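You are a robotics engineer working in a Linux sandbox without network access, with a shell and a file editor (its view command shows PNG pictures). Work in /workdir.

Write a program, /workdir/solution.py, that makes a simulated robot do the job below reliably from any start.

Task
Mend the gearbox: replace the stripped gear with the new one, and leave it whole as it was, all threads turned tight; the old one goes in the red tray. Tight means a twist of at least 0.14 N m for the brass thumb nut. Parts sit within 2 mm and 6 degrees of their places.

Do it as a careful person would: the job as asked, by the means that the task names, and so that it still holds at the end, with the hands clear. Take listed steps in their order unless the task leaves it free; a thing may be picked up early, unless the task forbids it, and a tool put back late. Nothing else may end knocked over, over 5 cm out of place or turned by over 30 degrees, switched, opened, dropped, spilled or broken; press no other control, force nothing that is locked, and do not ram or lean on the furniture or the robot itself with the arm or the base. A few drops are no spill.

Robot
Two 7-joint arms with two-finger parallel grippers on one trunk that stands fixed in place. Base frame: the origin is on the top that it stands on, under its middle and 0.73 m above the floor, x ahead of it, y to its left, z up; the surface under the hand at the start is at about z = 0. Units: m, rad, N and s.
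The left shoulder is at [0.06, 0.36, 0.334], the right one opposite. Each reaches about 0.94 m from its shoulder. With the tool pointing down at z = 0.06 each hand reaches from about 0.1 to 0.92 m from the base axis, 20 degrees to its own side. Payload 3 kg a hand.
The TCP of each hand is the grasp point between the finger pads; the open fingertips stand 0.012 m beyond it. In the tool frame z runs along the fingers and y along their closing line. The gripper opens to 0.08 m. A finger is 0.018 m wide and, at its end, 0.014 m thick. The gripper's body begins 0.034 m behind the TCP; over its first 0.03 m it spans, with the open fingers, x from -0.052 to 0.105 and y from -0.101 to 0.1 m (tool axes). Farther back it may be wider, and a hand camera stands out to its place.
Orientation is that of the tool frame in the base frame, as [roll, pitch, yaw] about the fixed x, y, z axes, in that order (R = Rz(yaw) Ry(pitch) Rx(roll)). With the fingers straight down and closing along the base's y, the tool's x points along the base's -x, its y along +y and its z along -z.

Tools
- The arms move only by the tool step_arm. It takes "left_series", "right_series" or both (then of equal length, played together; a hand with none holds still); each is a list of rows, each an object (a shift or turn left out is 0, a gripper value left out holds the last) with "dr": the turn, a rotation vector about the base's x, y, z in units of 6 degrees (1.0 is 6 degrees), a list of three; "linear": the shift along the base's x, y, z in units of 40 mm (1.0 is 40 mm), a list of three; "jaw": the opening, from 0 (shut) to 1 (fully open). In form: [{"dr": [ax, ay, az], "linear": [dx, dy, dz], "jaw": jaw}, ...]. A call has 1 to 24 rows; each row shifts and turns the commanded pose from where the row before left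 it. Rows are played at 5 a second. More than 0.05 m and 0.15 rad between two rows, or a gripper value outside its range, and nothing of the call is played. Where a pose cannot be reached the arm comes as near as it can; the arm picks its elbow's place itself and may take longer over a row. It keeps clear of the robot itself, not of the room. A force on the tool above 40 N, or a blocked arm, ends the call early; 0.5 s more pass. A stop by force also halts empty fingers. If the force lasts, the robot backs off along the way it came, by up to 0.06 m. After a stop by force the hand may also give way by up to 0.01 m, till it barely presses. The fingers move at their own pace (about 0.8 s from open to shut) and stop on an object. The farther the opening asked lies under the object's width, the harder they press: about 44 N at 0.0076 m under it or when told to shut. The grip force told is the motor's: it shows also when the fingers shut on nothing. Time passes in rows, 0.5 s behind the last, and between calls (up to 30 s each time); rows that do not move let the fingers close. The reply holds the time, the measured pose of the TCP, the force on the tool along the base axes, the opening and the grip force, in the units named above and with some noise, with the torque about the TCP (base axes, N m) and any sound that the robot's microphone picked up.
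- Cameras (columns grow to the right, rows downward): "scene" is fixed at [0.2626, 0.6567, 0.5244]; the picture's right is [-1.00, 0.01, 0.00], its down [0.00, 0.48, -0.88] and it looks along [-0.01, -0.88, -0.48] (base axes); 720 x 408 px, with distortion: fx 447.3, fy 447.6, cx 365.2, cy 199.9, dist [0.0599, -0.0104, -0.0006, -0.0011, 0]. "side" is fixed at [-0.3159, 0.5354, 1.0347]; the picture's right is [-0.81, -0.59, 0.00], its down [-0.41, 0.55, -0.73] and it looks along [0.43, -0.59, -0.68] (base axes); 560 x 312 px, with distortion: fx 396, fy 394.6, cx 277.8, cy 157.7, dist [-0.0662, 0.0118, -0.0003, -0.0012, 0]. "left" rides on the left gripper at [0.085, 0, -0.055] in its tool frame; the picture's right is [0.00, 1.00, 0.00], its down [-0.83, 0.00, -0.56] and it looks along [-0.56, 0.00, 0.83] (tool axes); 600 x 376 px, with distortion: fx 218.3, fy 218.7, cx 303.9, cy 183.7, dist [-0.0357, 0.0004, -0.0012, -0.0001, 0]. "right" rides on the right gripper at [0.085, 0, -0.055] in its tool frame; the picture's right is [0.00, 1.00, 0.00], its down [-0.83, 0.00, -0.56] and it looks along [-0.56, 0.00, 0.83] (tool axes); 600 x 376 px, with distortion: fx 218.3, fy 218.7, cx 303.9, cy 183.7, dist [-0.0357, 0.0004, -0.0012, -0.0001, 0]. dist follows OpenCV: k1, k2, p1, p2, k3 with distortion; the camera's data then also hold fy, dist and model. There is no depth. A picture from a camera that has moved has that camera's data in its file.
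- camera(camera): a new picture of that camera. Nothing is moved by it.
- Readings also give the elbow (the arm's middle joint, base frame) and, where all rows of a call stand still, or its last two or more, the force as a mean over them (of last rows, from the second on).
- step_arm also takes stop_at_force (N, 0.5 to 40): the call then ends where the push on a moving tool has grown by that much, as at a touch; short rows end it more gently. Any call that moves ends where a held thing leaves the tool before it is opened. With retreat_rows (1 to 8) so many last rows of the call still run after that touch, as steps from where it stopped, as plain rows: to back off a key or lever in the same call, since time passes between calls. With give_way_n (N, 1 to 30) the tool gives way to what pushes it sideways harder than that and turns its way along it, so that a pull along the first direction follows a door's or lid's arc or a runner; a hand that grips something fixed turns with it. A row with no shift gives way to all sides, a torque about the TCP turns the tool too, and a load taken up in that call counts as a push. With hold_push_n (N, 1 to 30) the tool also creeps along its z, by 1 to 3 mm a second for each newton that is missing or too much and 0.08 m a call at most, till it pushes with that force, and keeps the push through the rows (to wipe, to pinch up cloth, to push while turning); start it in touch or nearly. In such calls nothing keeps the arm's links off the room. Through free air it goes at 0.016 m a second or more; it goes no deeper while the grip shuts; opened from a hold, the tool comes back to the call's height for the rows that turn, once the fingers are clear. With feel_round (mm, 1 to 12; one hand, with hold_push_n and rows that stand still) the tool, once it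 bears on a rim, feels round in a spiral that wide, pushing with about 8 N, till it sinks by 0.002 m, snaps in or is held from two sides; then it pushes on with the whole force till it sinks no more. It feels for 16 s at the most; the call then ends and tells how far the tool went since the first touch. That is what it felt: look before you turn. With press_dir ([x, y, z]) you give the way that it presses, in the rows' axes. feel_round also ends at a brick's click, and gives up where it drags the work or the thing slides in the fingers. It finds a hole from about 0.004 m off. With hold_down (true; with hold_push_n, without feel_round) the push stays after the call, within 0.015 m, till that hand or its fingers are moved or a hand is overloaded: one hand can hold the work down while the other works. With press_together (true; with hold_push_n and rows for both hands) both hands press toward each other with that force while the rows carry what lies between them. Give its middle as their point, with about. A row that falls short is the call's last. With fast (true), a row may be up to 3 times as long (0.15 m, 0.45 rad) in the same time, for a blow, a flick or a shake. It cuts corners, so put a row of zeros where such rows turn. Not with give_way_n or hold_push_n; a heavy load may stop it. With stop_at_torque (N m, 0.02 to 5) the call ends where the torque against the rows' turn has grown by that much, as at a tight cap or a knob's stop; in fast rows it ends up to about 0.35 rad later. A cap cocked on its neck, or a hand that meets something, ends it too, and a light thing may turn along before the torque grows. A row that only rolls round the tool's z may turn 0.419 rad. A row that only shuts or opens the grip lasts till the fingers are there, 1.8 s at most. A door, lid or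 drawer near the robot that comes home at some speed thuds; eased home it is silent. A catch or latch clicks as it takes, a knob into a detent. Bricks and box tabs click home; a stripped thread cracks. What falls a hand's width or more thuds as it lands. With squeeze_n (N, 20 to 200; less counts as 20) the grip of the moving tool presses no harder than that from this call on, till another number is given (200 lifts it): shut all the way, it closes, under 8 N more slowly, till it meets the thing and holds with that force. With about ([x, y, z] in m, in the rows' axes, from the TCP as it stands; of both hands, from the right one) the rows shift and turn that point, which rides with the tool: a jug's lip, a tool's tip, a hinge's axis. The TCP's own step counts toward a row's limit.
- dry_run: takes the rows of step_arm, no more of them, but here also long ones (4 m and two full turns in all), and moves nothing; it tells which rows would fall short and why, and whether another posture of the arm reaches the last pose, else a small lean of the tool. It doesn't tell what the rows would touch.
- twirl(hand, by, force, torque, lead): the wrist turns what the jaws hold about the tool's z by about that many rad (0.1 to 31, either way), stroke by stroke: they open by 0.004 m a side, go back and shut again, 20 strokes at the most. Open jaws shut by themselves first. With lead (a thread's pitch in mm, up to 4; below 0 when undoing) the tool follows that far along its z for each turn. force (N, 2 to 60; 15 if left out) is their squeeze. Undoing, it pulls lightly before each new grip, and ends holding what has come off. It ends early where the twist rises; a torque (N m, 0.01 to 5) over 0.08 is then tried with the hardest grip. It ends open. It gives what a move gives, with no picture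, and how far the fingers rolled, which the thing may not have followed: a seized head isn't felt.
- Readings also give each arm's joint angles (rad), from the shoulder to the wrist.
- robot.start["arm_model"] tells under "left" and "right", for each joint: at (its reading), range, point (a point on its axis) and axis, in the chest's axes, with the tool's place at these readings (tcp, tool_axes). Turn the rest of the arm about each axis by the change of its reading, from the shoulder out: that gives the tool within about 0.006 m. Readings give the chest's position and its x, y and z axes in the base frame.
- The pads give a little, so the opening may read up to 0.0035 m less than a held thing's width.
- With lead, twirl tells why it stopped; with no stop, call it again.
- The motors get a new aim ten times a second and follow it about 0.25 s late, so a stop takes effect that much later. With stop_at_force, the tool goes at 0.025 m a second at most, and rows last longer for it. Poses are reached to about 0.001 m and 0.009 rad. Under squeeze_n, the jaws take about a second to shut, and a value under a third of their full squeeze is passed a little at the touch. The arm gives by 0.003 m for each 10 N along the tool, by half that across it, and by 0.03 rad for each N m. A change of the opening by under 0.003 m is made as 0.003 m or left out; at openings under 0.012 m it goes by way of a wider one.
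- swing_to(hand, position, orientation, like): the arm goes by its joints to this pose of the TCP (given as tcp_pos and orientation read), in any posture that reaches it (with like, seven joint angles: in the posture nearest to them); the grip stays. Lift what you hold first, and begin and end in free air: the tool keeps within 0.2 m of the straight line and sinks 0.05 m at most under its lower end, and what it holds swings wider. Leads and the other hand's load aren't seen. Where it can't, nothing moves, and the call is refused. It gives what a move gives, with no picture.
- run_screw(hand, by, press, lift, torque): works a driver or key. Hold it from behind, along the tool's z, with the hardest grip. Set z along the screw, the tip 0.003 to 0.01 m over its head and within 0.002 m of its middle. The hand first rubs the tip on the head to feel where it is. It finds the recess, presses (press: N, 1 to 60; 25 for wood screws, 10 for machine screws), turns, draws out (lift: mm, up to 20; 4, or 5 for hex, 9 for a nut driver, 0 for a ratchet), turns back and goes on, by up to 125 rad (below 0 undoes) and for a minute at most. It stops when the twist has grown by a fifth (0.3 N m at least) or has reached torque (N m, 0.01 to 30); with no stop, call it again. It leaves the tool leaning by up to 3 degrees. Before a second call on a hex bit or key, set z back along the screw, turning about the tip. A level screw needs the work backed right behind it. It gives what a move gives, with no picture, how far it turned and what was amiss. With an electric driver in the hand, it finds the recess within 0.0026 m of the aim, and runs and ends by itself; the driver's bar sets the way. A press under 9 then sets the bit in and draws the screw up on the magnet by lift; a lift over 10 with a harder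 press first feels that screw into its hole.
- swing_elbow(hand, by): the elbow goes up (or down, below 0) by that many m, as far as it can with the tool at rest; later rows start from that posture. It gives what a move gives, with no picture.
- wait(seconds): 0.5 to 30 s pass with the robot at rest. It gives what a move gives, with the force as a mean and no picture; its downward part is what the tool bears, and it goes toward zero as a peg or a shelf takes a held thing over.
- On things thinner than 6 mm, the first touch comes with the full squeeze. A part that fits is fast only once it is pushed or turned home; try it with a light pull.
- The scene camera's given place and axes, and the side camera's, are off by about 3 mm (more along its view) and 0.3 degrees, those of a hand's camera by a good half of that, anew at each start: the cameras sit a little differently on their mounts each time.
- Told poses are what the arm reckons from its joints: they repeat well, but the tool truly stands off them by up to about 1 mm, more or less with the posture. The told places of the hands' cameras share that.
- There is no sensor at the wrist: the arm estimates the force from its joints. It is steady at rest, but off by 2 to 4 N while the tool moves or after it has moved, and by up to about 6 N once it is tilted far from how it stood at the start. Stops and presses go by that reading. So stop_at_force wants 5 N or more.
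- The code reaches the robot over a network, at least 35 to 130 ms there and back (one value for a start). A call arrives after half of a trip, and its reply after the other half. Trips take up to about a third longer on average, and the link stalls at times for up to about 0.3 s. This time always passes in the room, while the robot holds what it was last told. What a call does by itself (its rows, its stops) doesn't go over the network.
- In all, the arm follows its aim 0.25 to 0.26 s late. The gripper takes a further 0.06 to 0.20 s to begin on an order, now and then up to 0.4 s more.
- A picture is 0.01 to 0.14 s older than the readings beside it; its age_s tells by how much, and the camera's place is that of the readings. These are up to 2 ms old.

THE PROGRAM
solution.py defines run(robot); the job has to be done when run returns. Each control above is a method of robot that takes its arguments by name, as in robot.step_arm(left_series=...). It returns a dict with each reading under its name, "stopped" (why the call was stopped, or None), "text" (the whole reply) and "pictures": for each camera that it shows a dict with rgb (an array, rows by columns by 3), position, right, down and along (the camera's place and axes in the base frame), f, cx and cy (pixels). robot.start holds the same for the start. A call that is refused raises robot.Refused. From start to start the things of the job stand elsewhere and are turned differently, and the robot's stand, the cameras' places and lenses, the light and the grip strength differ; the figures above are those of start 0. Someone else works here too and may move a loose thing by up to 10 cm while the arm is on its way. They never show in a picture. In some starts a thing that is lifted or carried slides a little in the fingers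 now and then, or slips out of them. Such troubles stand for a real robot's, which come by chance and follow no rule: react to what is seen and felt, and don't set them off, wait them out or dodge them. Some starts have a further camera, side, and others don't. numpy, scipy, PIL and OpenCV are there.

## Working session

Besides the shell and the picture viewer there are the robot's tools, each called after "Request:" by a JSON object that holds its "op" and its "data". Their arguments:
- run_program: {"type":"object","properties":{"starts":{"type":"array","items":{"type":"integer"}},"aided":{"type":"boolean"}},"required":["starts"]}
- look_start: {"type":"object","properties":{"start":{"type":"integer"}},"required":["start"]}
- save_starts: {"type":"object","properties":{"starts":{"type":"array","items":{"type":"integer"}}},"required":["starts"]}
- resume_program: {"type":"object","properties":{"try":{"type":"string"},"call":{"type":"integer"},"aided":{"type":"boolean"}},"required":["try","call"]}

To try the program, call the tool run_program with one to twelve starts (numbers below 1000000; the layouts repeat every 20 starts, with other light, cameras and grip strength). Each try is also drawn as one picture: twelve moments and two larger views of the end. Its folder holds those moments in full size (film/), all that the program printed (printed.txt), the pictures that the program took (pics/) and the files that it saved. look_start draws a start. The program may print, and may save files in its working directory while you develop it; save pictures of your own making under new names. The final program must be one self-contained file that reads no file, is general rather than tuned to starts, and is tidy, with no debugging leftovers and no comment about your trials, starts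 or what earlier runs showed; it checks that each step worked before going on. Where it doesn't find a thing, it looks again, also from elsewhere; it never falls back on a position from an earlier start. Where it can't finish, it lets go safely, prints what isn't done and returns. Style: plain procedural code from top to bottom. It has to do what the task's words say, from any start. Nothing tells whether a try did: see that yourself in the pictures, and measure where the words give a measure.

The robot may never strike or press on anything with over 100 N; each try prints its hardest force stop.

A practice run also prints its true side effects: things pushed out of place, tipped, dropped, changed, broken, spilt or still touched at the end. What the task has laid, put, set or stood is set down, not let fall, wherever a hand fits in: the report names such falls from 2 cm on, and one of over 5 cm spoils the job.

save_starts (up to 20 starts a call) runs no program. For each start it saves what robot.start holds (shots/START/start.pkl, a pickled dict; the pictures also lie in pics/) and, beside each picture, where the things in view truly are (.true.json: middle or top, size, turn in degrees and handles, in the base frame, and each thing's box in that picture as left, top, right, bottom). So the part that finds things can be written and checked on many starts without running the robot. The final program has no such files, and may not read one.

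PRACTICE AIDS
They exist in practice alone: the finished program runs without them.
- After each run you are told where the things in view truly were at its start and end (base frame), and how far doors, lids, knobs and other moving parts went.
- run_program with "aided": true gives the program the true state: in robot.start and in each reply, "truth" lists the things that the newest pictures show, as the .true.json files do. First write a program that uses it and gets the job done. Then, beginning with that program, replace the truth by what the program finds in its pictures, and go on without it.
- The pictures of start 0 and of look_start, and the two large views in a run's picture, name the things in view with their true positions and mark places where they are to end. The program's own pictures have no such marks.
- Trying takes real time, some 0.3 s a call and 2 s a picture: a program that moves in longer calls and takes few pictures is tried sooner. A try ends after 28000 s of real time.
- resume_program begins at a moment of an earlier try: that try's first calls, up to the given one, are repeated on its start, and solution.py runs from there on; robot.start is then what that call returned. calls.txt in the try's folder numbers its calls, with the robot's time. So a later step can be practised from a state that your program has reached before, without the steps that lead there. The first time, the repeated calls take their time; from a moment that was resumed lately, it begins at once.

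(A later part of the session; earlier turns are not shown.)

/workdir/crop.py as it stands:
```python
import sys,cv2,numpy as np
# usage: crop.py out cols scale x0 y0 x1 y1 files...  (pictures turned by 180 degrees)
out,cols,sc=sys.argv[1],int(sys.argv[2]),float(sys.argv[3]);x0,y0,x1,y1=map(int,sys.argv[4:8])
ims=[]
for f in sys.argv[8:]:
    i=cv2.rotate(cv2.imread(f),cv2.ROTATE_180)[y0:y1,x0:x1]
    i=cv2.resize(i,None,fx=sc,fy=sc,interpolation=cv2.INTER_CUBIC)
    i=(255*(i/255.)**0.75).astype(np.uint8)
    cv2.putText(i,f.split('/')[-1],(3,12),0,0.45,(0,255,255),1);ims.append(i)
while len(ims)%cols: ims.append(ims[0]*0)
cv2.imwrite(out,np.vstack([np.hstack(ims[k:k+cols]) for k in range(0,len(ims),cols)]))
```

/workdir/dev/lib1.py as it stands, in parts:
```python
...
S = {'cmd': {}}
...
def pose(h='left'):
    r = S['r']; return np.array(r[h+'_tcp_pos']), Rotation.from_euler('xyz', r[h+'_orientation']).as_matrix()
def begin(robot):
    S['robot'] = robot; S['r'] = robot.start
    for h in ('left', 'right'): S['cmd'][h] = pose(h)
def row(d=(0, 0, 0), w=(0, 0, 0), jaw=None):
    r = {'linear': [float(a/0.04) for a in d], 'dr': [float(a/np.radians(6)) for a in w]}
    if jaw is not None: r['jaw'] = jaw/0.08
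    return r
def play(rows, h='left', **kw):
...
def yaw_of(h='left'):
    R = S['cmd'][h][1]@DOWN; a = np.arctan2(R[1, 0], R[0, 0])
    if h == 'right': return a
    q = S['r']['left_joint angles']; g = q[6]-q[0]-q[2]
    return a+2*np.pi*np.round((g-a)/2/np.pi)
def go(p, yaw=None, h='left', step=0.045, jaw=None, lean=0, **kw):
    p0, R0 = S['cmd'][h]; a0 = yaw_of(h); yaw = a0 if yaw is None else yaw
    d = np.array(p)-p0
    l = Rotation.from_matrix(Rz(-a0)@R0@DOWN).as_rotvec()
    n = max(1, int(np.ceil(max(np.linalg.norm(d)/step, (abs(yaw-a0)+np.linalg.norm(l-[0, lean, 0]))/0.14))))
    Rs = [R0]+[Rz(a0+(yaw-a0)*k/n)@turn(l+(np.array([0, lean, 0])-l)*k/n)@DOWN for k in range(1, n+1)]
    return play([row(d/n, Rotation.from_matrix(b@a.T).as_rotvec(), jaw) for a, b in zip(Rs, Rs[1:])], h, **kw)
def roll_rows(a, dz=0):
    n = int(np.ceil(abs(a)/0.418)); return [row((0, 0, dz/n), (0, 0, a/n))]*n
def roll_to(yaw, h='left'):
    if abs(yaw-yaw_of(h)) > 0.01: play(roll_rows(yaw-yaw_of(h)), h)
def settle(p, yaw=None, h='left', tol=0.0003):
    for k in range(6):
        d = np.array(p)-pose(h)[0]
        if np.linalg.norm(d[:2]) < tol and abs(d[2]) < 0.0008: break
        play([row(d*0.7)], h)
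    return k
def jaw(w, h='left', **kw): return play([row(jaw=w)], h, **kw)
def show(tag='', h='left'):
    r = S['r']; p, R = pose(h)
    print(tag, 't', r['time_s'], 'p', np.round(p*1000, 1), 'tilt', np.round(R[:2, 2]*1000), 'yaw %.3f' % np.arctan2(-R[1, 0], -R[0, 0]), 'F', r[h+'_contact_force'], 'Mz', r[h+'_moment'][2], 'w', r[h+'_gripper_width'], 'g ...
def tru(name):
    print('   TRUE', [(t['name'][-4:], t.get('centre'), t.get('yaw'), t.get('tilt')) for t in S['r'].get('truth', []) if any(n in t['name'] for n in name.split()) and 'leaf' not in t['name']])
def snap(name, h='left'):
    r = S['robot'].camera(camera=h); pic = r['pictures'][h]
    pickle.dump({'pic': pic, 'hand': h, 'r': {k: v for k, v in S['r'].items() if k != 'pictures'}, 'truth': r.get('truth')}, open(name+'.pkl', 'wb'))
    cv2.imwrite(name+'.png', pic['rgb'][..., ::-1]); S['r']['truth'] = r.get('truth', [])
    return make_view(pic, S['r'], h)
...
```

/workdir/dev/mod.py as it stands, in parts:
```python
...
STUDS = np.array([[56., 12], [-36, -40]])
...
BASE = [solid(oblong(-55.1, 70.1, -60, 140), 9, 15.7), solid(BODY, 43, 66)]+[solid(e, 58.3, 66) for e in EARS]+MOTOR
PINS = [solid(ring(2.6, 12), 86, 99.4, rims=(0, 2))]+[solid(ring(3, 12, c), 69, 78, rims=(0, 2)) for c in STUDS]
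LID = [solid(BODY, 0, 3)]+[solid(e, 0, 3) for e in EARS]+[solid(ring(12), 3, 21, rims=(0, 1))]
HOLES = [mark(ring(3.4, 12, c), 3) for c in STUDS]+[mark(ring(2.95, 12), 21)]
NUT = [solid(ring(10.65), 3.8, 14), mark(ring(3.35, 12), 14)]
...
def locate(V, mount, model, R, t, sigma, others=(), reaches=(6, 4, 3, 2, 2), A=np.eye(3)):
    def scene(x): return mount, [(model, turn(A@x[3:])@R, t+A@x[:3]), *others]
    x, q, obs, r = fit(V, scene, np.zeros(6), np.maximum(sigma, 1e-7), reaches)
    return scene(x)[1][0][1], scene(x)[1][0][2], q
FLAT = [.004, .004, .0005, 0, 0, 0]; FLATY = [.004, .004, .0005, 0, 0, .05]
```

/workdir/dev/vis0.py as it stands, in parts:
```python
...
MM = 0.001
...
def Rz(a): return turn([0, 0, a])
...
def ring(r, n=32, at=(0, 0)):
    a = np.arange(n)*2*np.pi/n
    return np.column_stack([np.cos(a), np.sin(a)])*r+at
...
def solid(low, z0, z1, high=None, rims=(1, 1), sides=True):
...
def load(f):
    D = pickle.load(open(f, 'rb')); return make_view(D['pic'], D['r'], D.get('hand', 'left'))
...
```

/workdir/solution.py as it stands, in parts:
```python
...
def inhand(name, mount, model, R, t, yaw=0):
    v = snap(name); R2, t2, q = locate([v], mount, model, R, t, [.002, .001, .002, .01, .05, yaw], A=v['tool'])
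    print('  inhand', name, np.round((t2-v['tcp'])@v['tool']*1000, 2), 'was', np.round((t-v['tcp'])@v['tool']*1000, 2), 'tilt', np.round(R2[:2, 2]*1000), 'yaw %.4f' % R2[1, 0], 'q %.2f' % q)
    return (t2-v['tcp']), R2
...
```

Request:
{"op": "resume_program", "data": {"try": "010_start0", "call": 268, "aided": true}}

```text
start 0: the program ran to its end; ended at 495 s after 163 calls; force stops 0; side effects: none; picture: runs/012_start0/film.png
truly, at the start (base frame, m): gear middle [0.239, -0.315, 0.025], turned 171.0 degrees; gearbox lid middle [0.263, -0.114, 0.076], turned -90.0 degrees; brass thumb nut middle [0.309, -0.091, 0.076], turned -90.0 degrees; brass thumb nut middle [0.217, -0.143, 0.076], turned -90.0 degrees; swing knob middle [0.253, -0.103, 0.104], turned -90.0 degrees; scrap top [0.263, 0.152, 0.013], turned -90.0 degrees; gearbox leaflet middle [0.476, -0.083, 0.133], turned -90.0 degrees; yellow t-shirt middle [0.479, -0.503, 0.035], its own corners (two of the hem, then the upper outer ends) [[0.56, -0.507, 0.002], [0.484, -0.526, 0.001], [0.463, -0.405, 0.001], [0.54, -0.576, 0.003]], the middle of its top edge [0.388, -0.45, 0.002], 17% lying open; motor on its stand middle [0.26, -0.049, 0.061], turned -90.0 degrees
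truly, at the end (base frame, m): gear middle [0.253, -0.103, 0.067], turned -174.0 degrees; gearbox lid middle [0.263, -0.114, 0.077], turned -90.0 degrees; brass thumb nut middle [0.3, -0.33, 0.016], turned -158.0 degrees; brass thumb nut middle [0.31, -0.271, 0.016], turned 167.0 degrees; swing knob middle [0.316, -0.21, 0.022], turned -148.0 degrees; stripped gear middle [0.325, -0.385, 0.025], turned -88.0 degrees; scrap top [0.263, 0.152, 0.013], turned -90.0 degrees; motor on its stand middle [0.261, -0.049, 0.061], turned -90.0 degrees; repair board middle [0.263, -0.108, 0.005], turned -90.0 degrees; gearbox leaflet middle [0.476, -0.083, 0.133], turned -90.0 degrees; red tray middle [0.263, 0.152, 0.02], turned -90.0 degrees
 [0.6, -0.4, 0.8]
   TEXT ['stopped in row 5 (left hand): the force on th']
gear (0, 0.001) stop err [ 0.8 -0.1] z 128.8 [1.9, -1.9, 0.5]
gear (0.0017, 0) free err [-0.8  0.7] z 118.2 [2.8, 0.5, 0.8]
   TEXT ['stopped in row 5 (left hand): the force on th']
gear (0, -0.0017) stop err [0.6 0.2] z 130.9 [1.3, 0.2, 1.3]
   TEXT ['stopped in row 4 (left hand): the force on th']
gear (-0.0025, 0) stop err [0.7 0.3] z 130.6 [0.6, 0.6, 0.4]
  inhand a6 [ 1.85 -0.35 29.34] was [ 1.88 -0.15 29.34] tilt [-15.  -4.] yaw -0.0000 q 0.56
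   TEXT ['stopped in row 14 (left hand): the force on t']
seat t 398.8 p [ 253.  -103.1   97.7] tilt [-3. -1.] yaw -2.617 F [1.8, -0.4, 0.0] Mz 0.06 w 0.0125 g 44.2
   TRUE [('gear', [0.253, -0.103, 0.084], -172.0, 1), (' lid', [0.229, -0.248, 0.02], -91.0, 0), ('gear', [0.325, -0.385, 0.025], -88.0, 0)]
   TRUE [('gear', [0.253, -0.103, 0.067], -172.0, 0), (' lid', [0.229, -0.248, 0.02], -91.0, 0), ('gear', [0.325, -0.385, 0.025], -88.0, 0), ('tand', [0.261, -0.049, 0.061], -90.0, 0)]
lid [ 218.88 -235.97    8.7 ] -0.00681178666597359 0.9244902
lid t 407.2 p [ 219.1 -236.1   28.2] tilt [-4.  7.] yaw -1.568 F [0.3, -0.4, 0.9] Mz 0.12 w 0.0233 g 44.1
  inhand b1 [ 0.26 -0.33 19.97] was [ 0.04 -0.15 19.5 ] tilt [ -1. -10.] yaw -0.0466 q 0.87
box [ 252.88 -102.57   -0.57] 0.004794506340077825 0.8116241
lid (0, 0) 0 free err [-0.5 -0.2] z 86.2 [0.2, -0.8, 0.5]
   TEXT ['stopped in row 13 (left hand): the force on t']
lid (0.001, 0) 0 stop err [-0.6  0. ] z 99.8 [0.8, 0.0, 0.2]
lid (0, 0.0017) 0 free err [ 0.2 -0.7] z 88.2 [-0.5, -3.8, 2.0]
   TEXT ['stopped in row 13 (left hand): the force on t']
lid (-0.0025, 0) 0 stop err [-0.2  0.4] z 102.0 [0.0, -0.4, 1.4]
   TEXT ['stopped in row 16 (left hand): the force on t']
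lid (0, 0) 0.015 stop err [0.1 0. ] z 95.6 [-0.4, 0.8, 0.2]
   TEXT ['stopped in row 14 (left hand): the force on t']
lid (0, 0) -0.03 stop err [ 0.2 -0.3] z 99.7 [0.6, 0.0, 1.4]
   TEXT ['stopped in row 17 (left hand): the force on t']
lid (0, 0) 0.05 stop err [ 0.2 -0.2] z 93.3 [0.4, -0.6, 1.2]
  inhand b3 [-1.41  0.04 19.24] was [ 0.36 -0.35 19.96] tilt [ 1. 84.] yaw 0.0318 q 0.84
   TEXT ['stopped in row 10 (left hand): the force on t']
seat t 493.0 p [ 253.2 -101.5  100.5] tilt [-1. -0.] yaw -1.491 F [0.4, -1.2, 3.6] Mz 0.0 w 0.0233 g 43.4
   TRUE [('gear', [0.253, -0.103, 0.067], -174.0, 0), (' lid', [0.263, -0.114, 0.077], -90.0, 0), ('gear', [0.325, -0.385, 0.025], -88.0, 0), ('tand', [0.261, -0.049, 0.061], -90.0, 0)]
```

```bash
cd /workdir; cat runs/012_start0/printed.txt | head -40; ls runs/012_start0
```

```text
gear [ 208.82 -355.75    9.13] 0.76018393
new t 338.1 p [ 209.  -355.8   38.4] tilt [-258. -149.] yaw -2.616 F [0.7, 0.9, 1.4] Mz 0.14 w 0.0125 g 43.7
   TEXT ['stopped in row 5 (left hand): the force on th']
   TRUE [('gear', [0.259, -0.331, 0.025], -171.0, 0), (' lid', [0.229, -0.248, 0.02], -91.0, 0), ('gear', [0.325, -0.385, 0.025], -88.0, 0)]
gear [ 258.8  -329.89    8.99] 0.62489194
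  inhand a3 [-0.52  1.02 31.15] was [ 0.35  0.7  30.31] tilt [15.  9.] yaw -0.0001 q 0.78
new t 351.7 p [ 258.1 -329.4   38.9] tilt [2. 1.] yaw -2.618 F [0.8, -0.4, 0.9] Mz 0.12 w 0.0125 g 44.3
  inhand a4 [ 1.82 -0.16 29.35] was [ 0.41  0.7  30.31] tilt [-9. -0.] yaw -0.0000 q 0.57
box [ 253.11 -102.58   -0.18] 0.00248020545107246 0.74233073
   TEXT ['stopped in row 5 (left hand): the force on th']
gear (0, 0) stop err [0.7 0.4] z 129.5 [3.8, 0.4, 0.4]
   TEXT ['stopped in row 4 (left hand): the force on th']
gear (0.001, 0) stop err [0.1 0. ] z 129.2 [0.6, -0.4, 0.8]
   TEXT ['stopped in row 5 (left hand): the force on th']
gear (0, 0.001) stop err [ 0.8 -0.1] z 128.8 [1.9, -1.9, 0.5]
gear (0.0017, 0) free err [-0.8  0.7] z 118.2 [2.8, 0.5, 0.8]
   TEXT ['stopped in row 5 (left hand): the force on th']
gear (0, -0.0017) stop err [0.6 0.2] z 130.9 [1.3, 0.2, 1.3]
   TEXT ['stopped in row 4 (left hand): the force on th']
gear (-0.0025, 0) stop err [0.7 0.3] z 130.6 [0.6, 0.6, 0.4]
  inhand a6 [ 1.85 -0.35 29.34] was [ 1.88 -0.15 29.34] tilt [-15.  -4.] yaw -0.0000 q 0.56
   TEXT ['stopped in row 14 (left hand): the force on t']
seat t 398.8 p [ 253.  -103.1   97.7] tilt [-3. -1.] yaw -2.617 F [1.8, -0.4, 0.0] Mz 0.06 w 0.0125 g 44.2
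   TRUE [('gear', [0.253, -0.103, 0.084], -172.0, 1), (' lid', [0.229, -0.248, 0.02], -91.0, 0), ('gear', [0.325, -0.385, 0.025], -88.0, 0)]
   TRUE [('gear', [0.253, -0.103, 0.067], -172.0, 0), (' lid', [0.229, -0.248, 0.02], -91.0, 0), ('gear', [0.325, -0.385, 0.025], -88.0, 0), ('tand', [0.261, -0.049, 0.061], -90.0, 0)]
lid [ 218.88 -235.97    8.7 ] -0.00681178666597359 0.9244902
lid t 407.2 p [ 219.1 -236.1   28.2] tilt [-4.  7.] yaw -1.568 F [0.3, -0.4, 0.9] Mz 0.12 w 0.0233 g 44.1
  inhand b1 [ 0.26 -0.33 19.97] was [ 0.04 -0.15 19.5 ] tilt [ -1. -10.] yaw -0.0466 q 0.87
box [ 252.88 -102.57   -0.57] 0.004794506340077825 0.8116241
lid (0, 0) 0 free err [-0.5 -0.2] z 86.2 [0.2, -0.8, 0.5]
   TEXT ['stopped in row 13 (left hand): the force on t']
lid (0.001, 0) 0 stop err [-0.6  0. ] z 99.8 [0.8, 0.0, 0.2]
lid (0, 0.0017) 0 free err [ 0.2 -0.7] z 88.2 [-0.5, -3.8, 2.0]
   TEXT ['stopped in row 13 (left hand): the force on t']
lid (-0.0025, 0) 0 stop err [-0.2  0.4] z 102.0 [0.0, -0.4, 1.4]
   TEXT ['stopped in row 16 (left hand): the force on t']
lid (0, 0) 0.015 stop err [0.1 0. ] z 95.6 [-0.4, 0.8, 0.2]
   TEXT ['stopped in row 14 (left hand): the force on t']
lid (0, 0) -0.03 stop err [ 0.2 -0.3] z 99.7 [0.6, 0.0, 1.4]
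   TEXT ['stopped in row 17 (left hand): the force on t']
a2.pkl
a2.png
a3.pkl
a3.png
a4.pkl
a4.png
a5.pkl
a5.png
a6.pkl
a6.png
a7.pkl
a7.png
a8.pkl
a8.png
b0.pkl
b0.png
b1.pkl
b1.png
b2.pkl
b2.png
b3.pkl
b3.png
b4.pkl
b4.png
calls.txt
film
film.png
pics
printed.txt
solution.py
```

View /workdir/runs/012_start0/film.png

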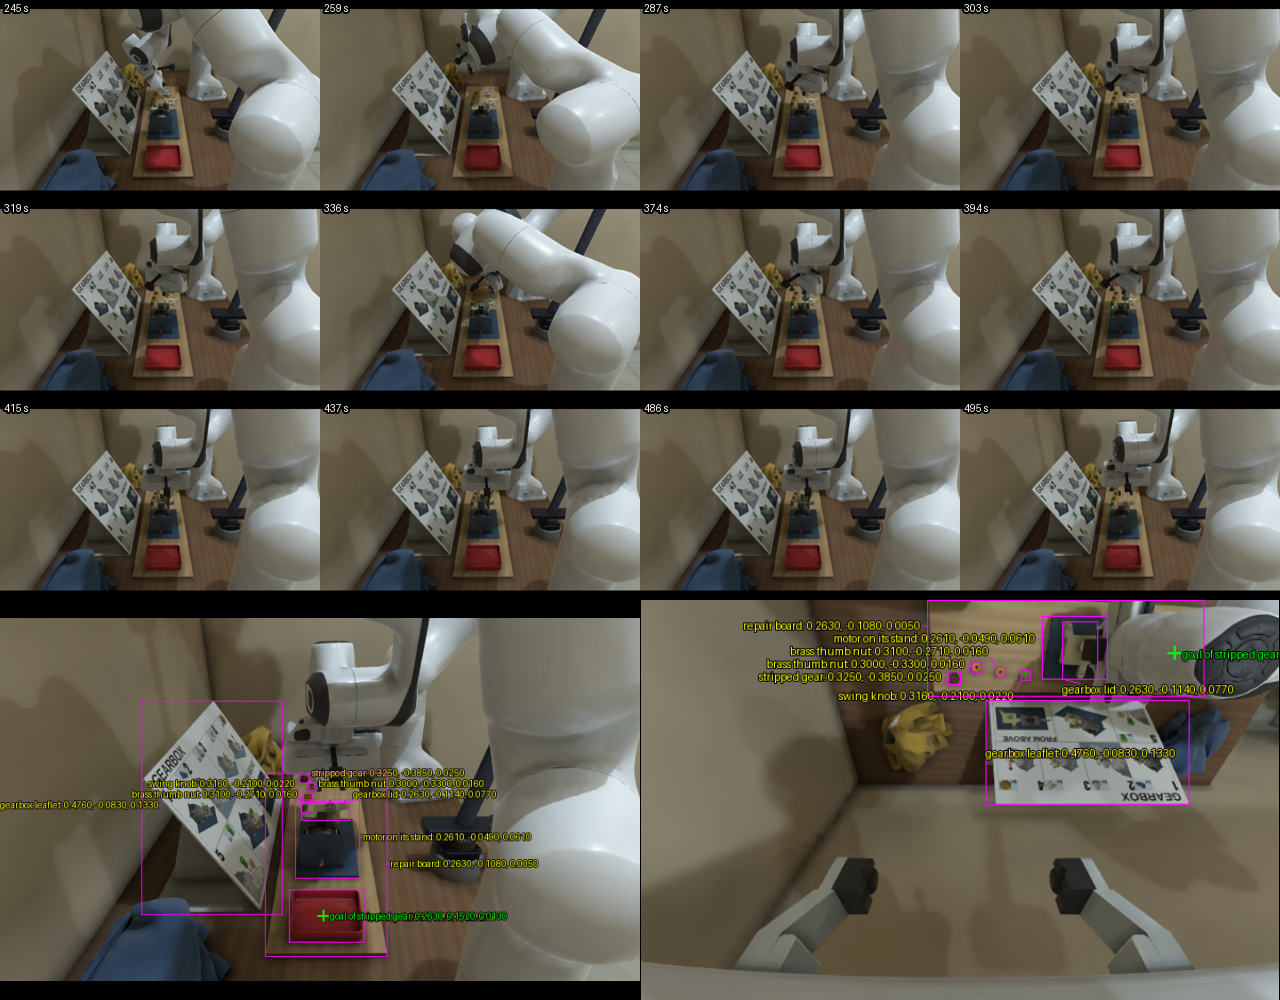

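```bash
cd /workdir; tail -3 runs/012_start0/calls.txt | cut -c1-200; grep -n camera runs/012_start0/calls.txt | tail -14 | cut -c1-100
cat > dev/e11.py <<'EOF'
def tnut():
    S['r']['truth'] = S['robot'].camera(camera='left').get('truth', []); tru('nut motor')
def run(robot):
    begin(robot); np.set_printoptions(suppress=True)
    mount = np.array([-0.48, 1.44, -3.35, 0.5, 4.6, -1.0])*1e-3
    K = np.array([.2532, -.1025])
    v = snap('s0'); Rb, tb, q = locate([v], mount, BASE+PINS, I3, np.r_[K, 0], FLATY, others=[(LID, I3, np.r_[K, .066])]); print('box', np.round(tb*1000, 2), Rb[1, 0], q)
    Rl, tl, q = locate([v], mount, LID, I3, np.r_[K, 0.066], [.002, .002, .003, .03, .03, .03]); print('lid', np.round(tl*1000, 2), np.round(Rl[:2, 2]*1000), q)
    for k, (G, st) in enumerate([([.31, -.271], STUDS[0]), ([.30, -.33], STUDS[1])]):
        go([*pose()[0][:2], 0.14], jaw=0.036); roll_to(-3.14); go([*G, 0.14]); go([*G, 0.06])
        v = snap(f'n{k}a'); R, t, q = locate([v], mount, NUT, I3, np.r_[G, 0.009], FLAT); print('nut', np.round(t*1000, 2), q)
        go([*t[:2], 0.025], step=0.02); settle([*t[:2], 0.025]); o = t-pose()[0]; o[:2] = 0
        jaw(0, squeeze_n=20); show('grip'); go([*t[:2], 0.13]); N = tb[:2]+Rb[:2, :2]@st*MM; go([*N, 0.13]); roll_to(0.5); go([*N, 0.104])
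        o, _ = inhand(f'n{k}b', mount, NUT, I3, pose()[0]+o)
        v = snap(f'n{k}c'); R, t, q = locate([v], mount, [solid(ring(3, 12), 69, 78, rims=(0, 2))], I3, np.r_[N, 0], [.001, .001, .0002, 0, 0, 0], others=[(NUT, I3, pose()[0]+o)], reaches=(3, 2, 2)); print('stud', np.round(t*1000, 2), N*1000, q)
        P = N-o[:2]; go([*P, 0.098], step=0.01); settle([*P, 0.098]); show('over')
        for j in range(8):
            play([row((0, 0, -0.001))]); show(' down')
            if S['r']['left_contact_force'][2] > 4: break
        tnut()
        for s in range(12):
            if s < 6:
                play(roll_rows(-5, -0.0008)); show(f'stroke {s}'); tnut()
            elif k == 0:
                r = play([row((0, 0, -0.00003), (0, 0, -0.208))]*24, stop_at_torque=0.2); show(f'stroke {s}'); tnut()
                if r['stopped']: print(r['text']); break
            else:
                r = S['r'] = robot.twirl(hand='left', by=-12, force=15, torque=0.25, lead=1); print(r['text']); S['cmd']['left'] = pose(); tnut(); break
            play([row(jaw=0.031)]+roll_rows(0.5-yaw_of())); go([*N, 0.087]); settle([*N, 0.087]); jaw(0); show('  grip')
        if k == 0:
            for j in range(8):
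                play([row(w=(0, 0, -0.03))]); show('  more'); tnut()
        jaw(0.036); show('open'); tnut()
    go([*pose()[0][:2], 0.14]); snap('end')
EOF
cat dev/vis0.py dev/mod.py dev/lib1.py dev/e11.py > solution.py
```

```text
429 494.0 s step_arm
430 494.7 s step_arm
431 494.8 s camera
268:268 328.3 s camera
271:271 331.0 s camera
286:286 344.6 s camera
294:294 350.7 s camera
298:298 354.8 s camera
299:299 354.9 s camera
337:337 389.8 s camera
346:346 398.9 s camera
349:349 400.7 s camera
352:352 404.1 s camera
358:358 409.9 s camera
359:359 410.0 s camera
420:420 484.8 s camera
431:431 494.8 s camera
```

Request:
{"op": "resume_program", "data": {"try": "012_start0", "call": 431, "aided": true}}

```text
start 0: the program crashed; ended at 511 s after 13 calls; force stops 0; side effects: gb nut1 is still touched; picture: runs/013_start0/film.png
truly, at the start (base frame, m): gear middle [0.239, -0.315, 0.025], turned 171.0 degrees; gearbox lid middle [0.263, -0.114, 0.076], turned -90.0 degrees; brass thumb nut middle [0.309, -0.091, 0.076], turned -90.0 degrees; brass thumb nut middle [0.217, -0.143, 0.076], turned -90.0 degrees; swing knob middle [0.253, -0.103, 0.104], turned -90.0 degrees; scrap top [0.263, 0.152, 0.013], turned -90.0 degrees; gearbox leaflet middle [0.476, -0.083, 0.133], turned -90.0 degrees; yellow t-shirt middle [0.479, -0.503, 0.035], its own corners (two of the hem, then the upper outer ends) [[0.56, -0.507, 0.002], [0.484, -0.526, 0.001], [0.463, -0.405, 0.001], [0.54, -0.576, 0.003]], the middle of its top edge [0.388, -0.45, 0.002], 17% lying open; motor on its stand middle [0.26, -0.049, 0.061], turned -90.0 degrees
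truly, at the end (base frame, m): gear middle [0.253, -0.103, 0.067], turned -172.0 degrees; gearbox lid middle [0.262, -0.112, 0.093], turned -92.0 degrees; brass thumb nut middle [0.3, -0.33, 0.016], turned -158.0 degrees; brass thumb nut middle [0.309, -0.091, 0.095], turned 16.0 degrees; swing knob middle [0.316, -0.21, 0.022], turned -148.0 degrees; stripped gear middle [0.325, -0.385, 0.025], turned -88.0 degrees; scrap top [0.263, 0.152, 0.013], turned -90.0 degrees; motor on its stand middle [0.261, -0.049, 0.061], turned -90.0 degrees; repair board middle [0.263, -0.108, 0.005], turned -90.0 degrees; gearbox leaflet middle [0.476, -0.083, 0.133], turned -90.0 degrees; red tray middle [0.263, 0.152, 0.02], turned -90.0 degrees; blue shorts middle [0.502, 0.283, 0.033], its own corners (two of the hem, then the upper outer ends) [[0.554, 0.274, 0.001], [0.549, 0.391, 0.001], [0.441, 0.406, 0.003], [0.414, 0.256, 0.003]], the middle of its top edge [0.485, 0.361, 0.001], 18% lying open; yellow t-shirt middle [0.479, -0.503, 0.035], its own corners (two of the hem, then the upper outer ends) [[0.56, -0.507, 0.002], [0.484, -0.526, 0.001], [0.463, -0.405, 0.001], [0.54, -0.576, 0.003]], the middle of its top edge [0.388, -0.45, 0.002], 17% lying open
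box [ 253.1  -102.46   -0.06] 0.003076335509844142 0.4475849
lid [ 252.63 -103.77   63.45] [  3. -49.] 0.31418136
nut [ 310.36 -271.02    8.92] 0.85294116
grip t 504.4 p [ 310.4 -271.1   25.1] tilt [ 7. -2.] yaw 3.139 F [0.3, 0.2, 1.0] Mz 0.09 w 0.0209 g 21.9
Traceback (most recent call last):
  File "solution.py", line 220, in run
    o, _ = inhand(f'n{k}b', mount, NUT, I3, pose()[0]+o)
           ^^^^^^
NameError: name 'inhand' is not defined
```

```bash
cd /workdir; python3 crop.py /tmp/a.png 2 3 200 100 400 300 runs/012_start0/b4.png runs/013_start0/s0.png; python3 -c "
import pickle
for f in ['runs/012_start0/b4.pkl','runs/013_start0/s0.pkl']:
    D=pickle.load(open(f,'rb')); print([(t['name'],t.get('centre'),t.get('tilt')) for t in D['truth'] if 'lid' in t['name']])"
```

```text
[('gearbox lid', [0.263, -0.114, 0.077], 0)]
[('gearbox lid', [0.262, -0.112, 0.093], 5)]
```

View /tmp/a.png

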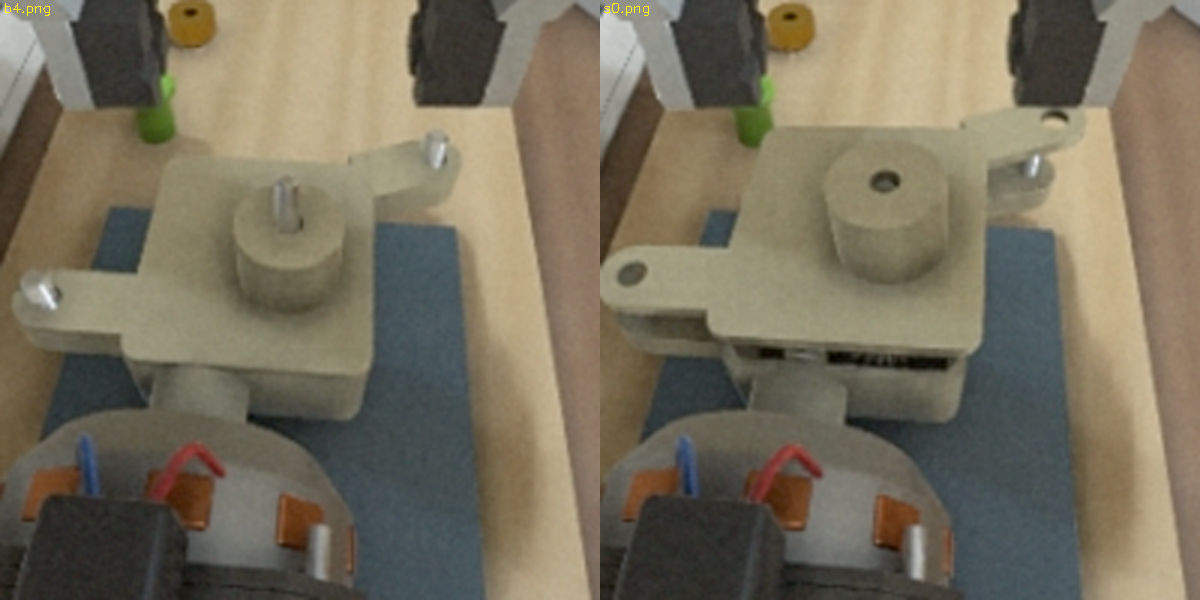

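```bash
cd /workdir; cat >> dev/lib1.py <<'EOF'
def inhand(name, mount, model, R, t, yaw=0, tilt=0.05):
    v = snap(name); R2, t2, q = locate([v], mount, model, R, t, [.002, .001, .002, .01, tilt, yaw], A=v['tool'])
    print('  inhand', name, np.round((t2-v['tcp'])@v['tool']*1000, 2), 'was', np.round((t-v['tcp'])@v['tool']*1000, 2), 'tilt', np.round(R2[:2, 2]*1000), 'yaw %.4f' % R2[1, 0], 'q %.2f' % q)
    return (t2-v['tcp']), R2
def creep(P, zc, z1, lag=0.004):
    go([*P, zc+0.010], step=0.01); log = []
    while S['cmd']['left'][0][2] > z1-lag:
        p = pose()[0]; z = S['cmd']['left'][0][2]
        d = 0.8*(P-p[:2]) if p[2] > zc else np.zeros(2)
        play([row((*d, -0.0015 if p[2] > zc-0.007 else -0.003))]); p = pose()[0]; z = S['cmd']['left'][0][2]
        log.append('%.1f/%.1f(%.1f,%.1f)F%s' % (p[2]*1e3, (p[2]-z)*1e3, *((p[:2]-P)*1e3), str(np.round(S['r']['left_contact_force']).astype(int).tolist()).replace(' ', '')))
        if p[2]-z > lag or p[2] < z1: break
    print('  '.join(log))
    return pose()[0][2]
EOF
cat > dev/e12.py <<'EOF'
def run(robot):
    begin(robot); np.set_printoptions(suppress=True)
    mount = np.array([-0.48, 1.44, -3.35, 0.5, 4.6, -1.0])*1e-3
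    K = np.array([.2531, -.1025])
    go([*K, 0.104], step=0.015); jaw(0, squeeze_n=40); show('lid'); go([*K, 0.125], step=0.005)
    R = Rz(-0.03); o = np.array([0, 0, -0.021])
    for k, (d, a) in enumerate([((0, 0), 0), ((0.001, 0), 0), ((0, -0.001), 0), ((0, 0), 0.012), ((0.0015, 0.0015), 0), ((0, 0), 0)]):
        go([*K, 0.125], step=0.005)
        o, R = inhand(f'b{k}', mount, LID+HOLES, R, pose()[0]+o, 0.03)
        v = snap('b2'); Rb, tb, q = locate([v], mount, BASE+PINS, I3, np.r_[K, 0], FLATY, others=[(LID, R, pose()[0]+o)]); print('box', np.round(tb*1000, 2), Rb[1, 0], q)
        D = Rz(np.arctan2(Rb[1, 0], Rb[0, 0])+a)@R.T
        play([row(w=Rotation.from_matrix(D).as_rotvec())]); o = D@o; R = D@R
        P = tb[:2]-o[:2]+d; z0 = 0.066-o[2]
        def go2(p):
            q = np.array(p)-S['cmd']['left'][0]; n = int(np.ceil(np.linalg.norm(q)/0.008)); play([row(q/n)]*n)
        g = globals(); keep = g['go']; g['go'] = lambda p, **kw: go2(p)
        print('TRIAL', d, a, 'seat at %.1f' % (z0*1e3))
        z = creep(P, z0+0.017, z0-0.002)
        if z > z0+0.003:
            r = play([row()]*2, hold_push_n=8, feel_round=3); print(r['text'].split('\n')[0], [l for l in r['text'].split('\n') if not l.startswith(('left', 'right', 'chest'))]); show('felt'); S['cmd']['left'] = pose()
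        if k < 5: go2([*P, 0.125])
        g['go'] = keep
    jaw(0.04); go([*K, 0.14]); snap('b9'); tru('gear motor')
    nuts(robot)
EOF
sed -e 's/^def run(robot):/def nuts(robot):/' -e 's/^    begin(robot); np.set_printoptions(suppress=True)$//' dev/e11.py > /tmp/e11b.py
cat dev/vis0.py dev/mod.py dev/lib1.py /tmp/e11b.py dev/e12.py > solution.py; python3 -m pyflakes solution.py 2>&1 | head
```

```text
python3.13: No module named pyflakes
```

Request:
{"op": "resume_program", "data": {"try": "012_start0", "call": 431, "aided": true}}

```text
start 0: the program ran to its end; ended at 897 s after 350 calls; force stops 0; side effects: none; picture: runs/014_start0/film.png
truly, at the start (base frame, m): gear middle [0.239, -0.315, 0.025], turned 171.0 degrees; gearbox lid middle [0.263, -0.114, 0.076], turned -90.0 degrees; brass thumb nut middle [0.309, -0.091, 0.076], turned -90.0 degrees; brass thumb nut middle [0.217, -0.143, 0.076], turned -90.0 degrees; swing knob middle [0.253, -0.103, 0.104], turned -90.0 degrees; scrap top [0.263, 0.152, 0.013], turned -90.0 degrees; gearbox leaflet middle [0.476, -0.083, 0.133], turned -90.0 degrees; yellow t-shirt middle [0.479, -0.503, 0.035], its own corners (two of the hem, then the upper outer ends) [[0.56, -0.507, 0.002], [0.484, -0.526, 0.001], [0.463, -0.405, 0.001], [0.54, -0.576, 0.003]], the middle of its top edge [0.388, -0.45, 0.002], 17% lying open; motor on its stand middle [0.26, -0.049, 0.061], turned -90.0 degrees
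truly, at the end (base frame, m): gearbox lid middle [0.263, -0.114, 0.076], turned -90.0 degrees; brass thumb nut middle [0.217, -0.143, 0.079], turned -173.0 degrees; brass thumb nut middle [0.309, -0.091, 0.076], turned -2.0 degrees; swing knob middle [0.316, -0.21, 0.022], turned -148.0 degrees; stripped gear middle [0.325, -0.385, 0.025], turned -88.0 degrees; scrap top [0.263, 0.152, 0.013], turned -90.0 degrees; repair board middle [0.264, -0.108, 0.005], turned -90.0 degrees; motor on its stand middle [0.261, -0.049, 0.061], turned -90.0 degrees; gearbox leaflet middle [0.476, -0.083, 0.133], turned -90.0 degrees; red tray middle [0.263, 0.152, 0.02], turned -90.0 degrees
, (' nut', [0.309, -0.091, 0.076], -2.0, 0), ('tand', [0.261, -0.049, 0.061], -90.0, 0)]
  grip t 806.5 p [ 217.6 -142.3   85.7] tilt [3. 0.] yaw 0.505 F [0.0, 3.0, 0.6] Mz 0.08 w 0.0214 g 16.7
stroke 3 t 809.6 p [ 217.1 -142.2   85.5] tilt [-1. -2.] yaw 1.784 F [-4.3, 1.5, 0.7] Mz 0.16 w 0.0202 g 17.3
   TRUE [(' nut', [0.217, -0.143, 0.079], 35.0, 0), (' nut', [0.309, -0.091, 0.076], -2.0, 0), ('tand', [0.261, -0.049, 0.061], -90.0, 0)]
  grip t 818.7 p [ 217.2 -142.4   86.2] tilt [-2. -1.] yaw 0.507 F [-1.8, 0.0, 0.3] Mz 0.04 w 0.0214 g 16.9
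stroke 4 t 821.7 p [ 217.2 -142.4   85.9] tilt [-2.  2.] yaw 1.780 F [-2.9, 3.0, 0.1] Mz -0.04 w 0.0199 g 16.6
   TRUE [(' nut', [0.217, -0.143, 0.078], 125.0, 0), (' nut', [0.309, -0.091, 0.076], -2.0, 0), ('tand', [0.261, -0.049, 0.061], -90.0, 0)]
  grip t 832.8 p [ 217.7 -142.4   86.9] tilt [2. 1.] yaw 0.506 F [-0.4, -0.6, 0.7] Mz 0.0 w 0.0214 g 17.0
stroke 5 t 835.9 p [ 217.  -142.9   86.3] tilt [1. 2.] yaw 1.786 F [0.1, -0.7, 0.3] Mz 0.14 w 0.0199 g 16.8
   TRUE [(' nut', [0.217, -0.143, 0.077], -145.0, 0), (' nut', [0.309, -0.091, 0.076], -2.0, 0), ('tand', [0.261, -0.049, 0.061], -90.0, 0)]
  grip t 844.9 p [ 217.3 -142.1   86.6] tilt [1. 2.] yaw 0.505 F [1.2, -0.7, 0.3] Mz 0.08 w 0.0211 g 17.6
time_s: 894.2
left_tcp_pos: [0.2174, -0.1424, 0.0865]
left_orientation: [3.14, -0.002, 3.086]
left_contact_force: [2.0, -0.6, 0.5]
left_mean force: [1.76, -0.2, 0.51]
left_moment: [0.09, -0.03, 0.01]
left_gripper_width: 0.0341
left_finger_force: 0.0
left_joint angles: [1.297, 0.372, -0.026, 2.3, 0.024, 0.473, 1.194]
left_elbow: [0.114, 0.176, 0.5991]
right_tcp_pos: [0.3296, -0.3604, 0.5994]
right_orientation: [-3.141, 0.0, 3.142]
right_contact_force: [-0.1, 1.0, 0.9]
right_mean force: [-0.1, 0.93, 0.96]
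right_moment: [-0.13, -0.3, -0.14]
right_gripper_width: 0.0799
right_finger_force: 0.2
right_joint angles: [-0.106, -0.778, 0.052, 2.056, 0.038, 1.864, -0.058]
right_elbow: [-0.1021, -0.3379, 0.6169]
chest position: [0.0001, -0.0001, 0.334]
chest axes: [[1.0, 0.0, 0.0], [0.0, 1.0, 0.0], [0.0, 0.0, 1.0]]
fingers rolled: -12.008
strokes: 5
   TRUE [(' nut', [0.217, -0.143, 0.079], -173.0, 0), (' nut', [0.309, -0.091, 0.076], -2.0, 0), ('tand', [0.261, -0.049, 0.061], -90.0, 0)]
open t 895.6 p [ 217.4 -142.4   86.5] tilt [-2.  2.] yaw -0.056 F [2.0, -0.4, 0.5] Mz 0.01 w 0.0372 g 0.1
   TRUE [(' nut', [0.217, -0.143, 0.079], -173.0, 0), (' nut', [0.309, -0.091, 0.076], -2.0, 0), ('tand', [0.261, -0.049, 0.061], -90.0, 0)]
```

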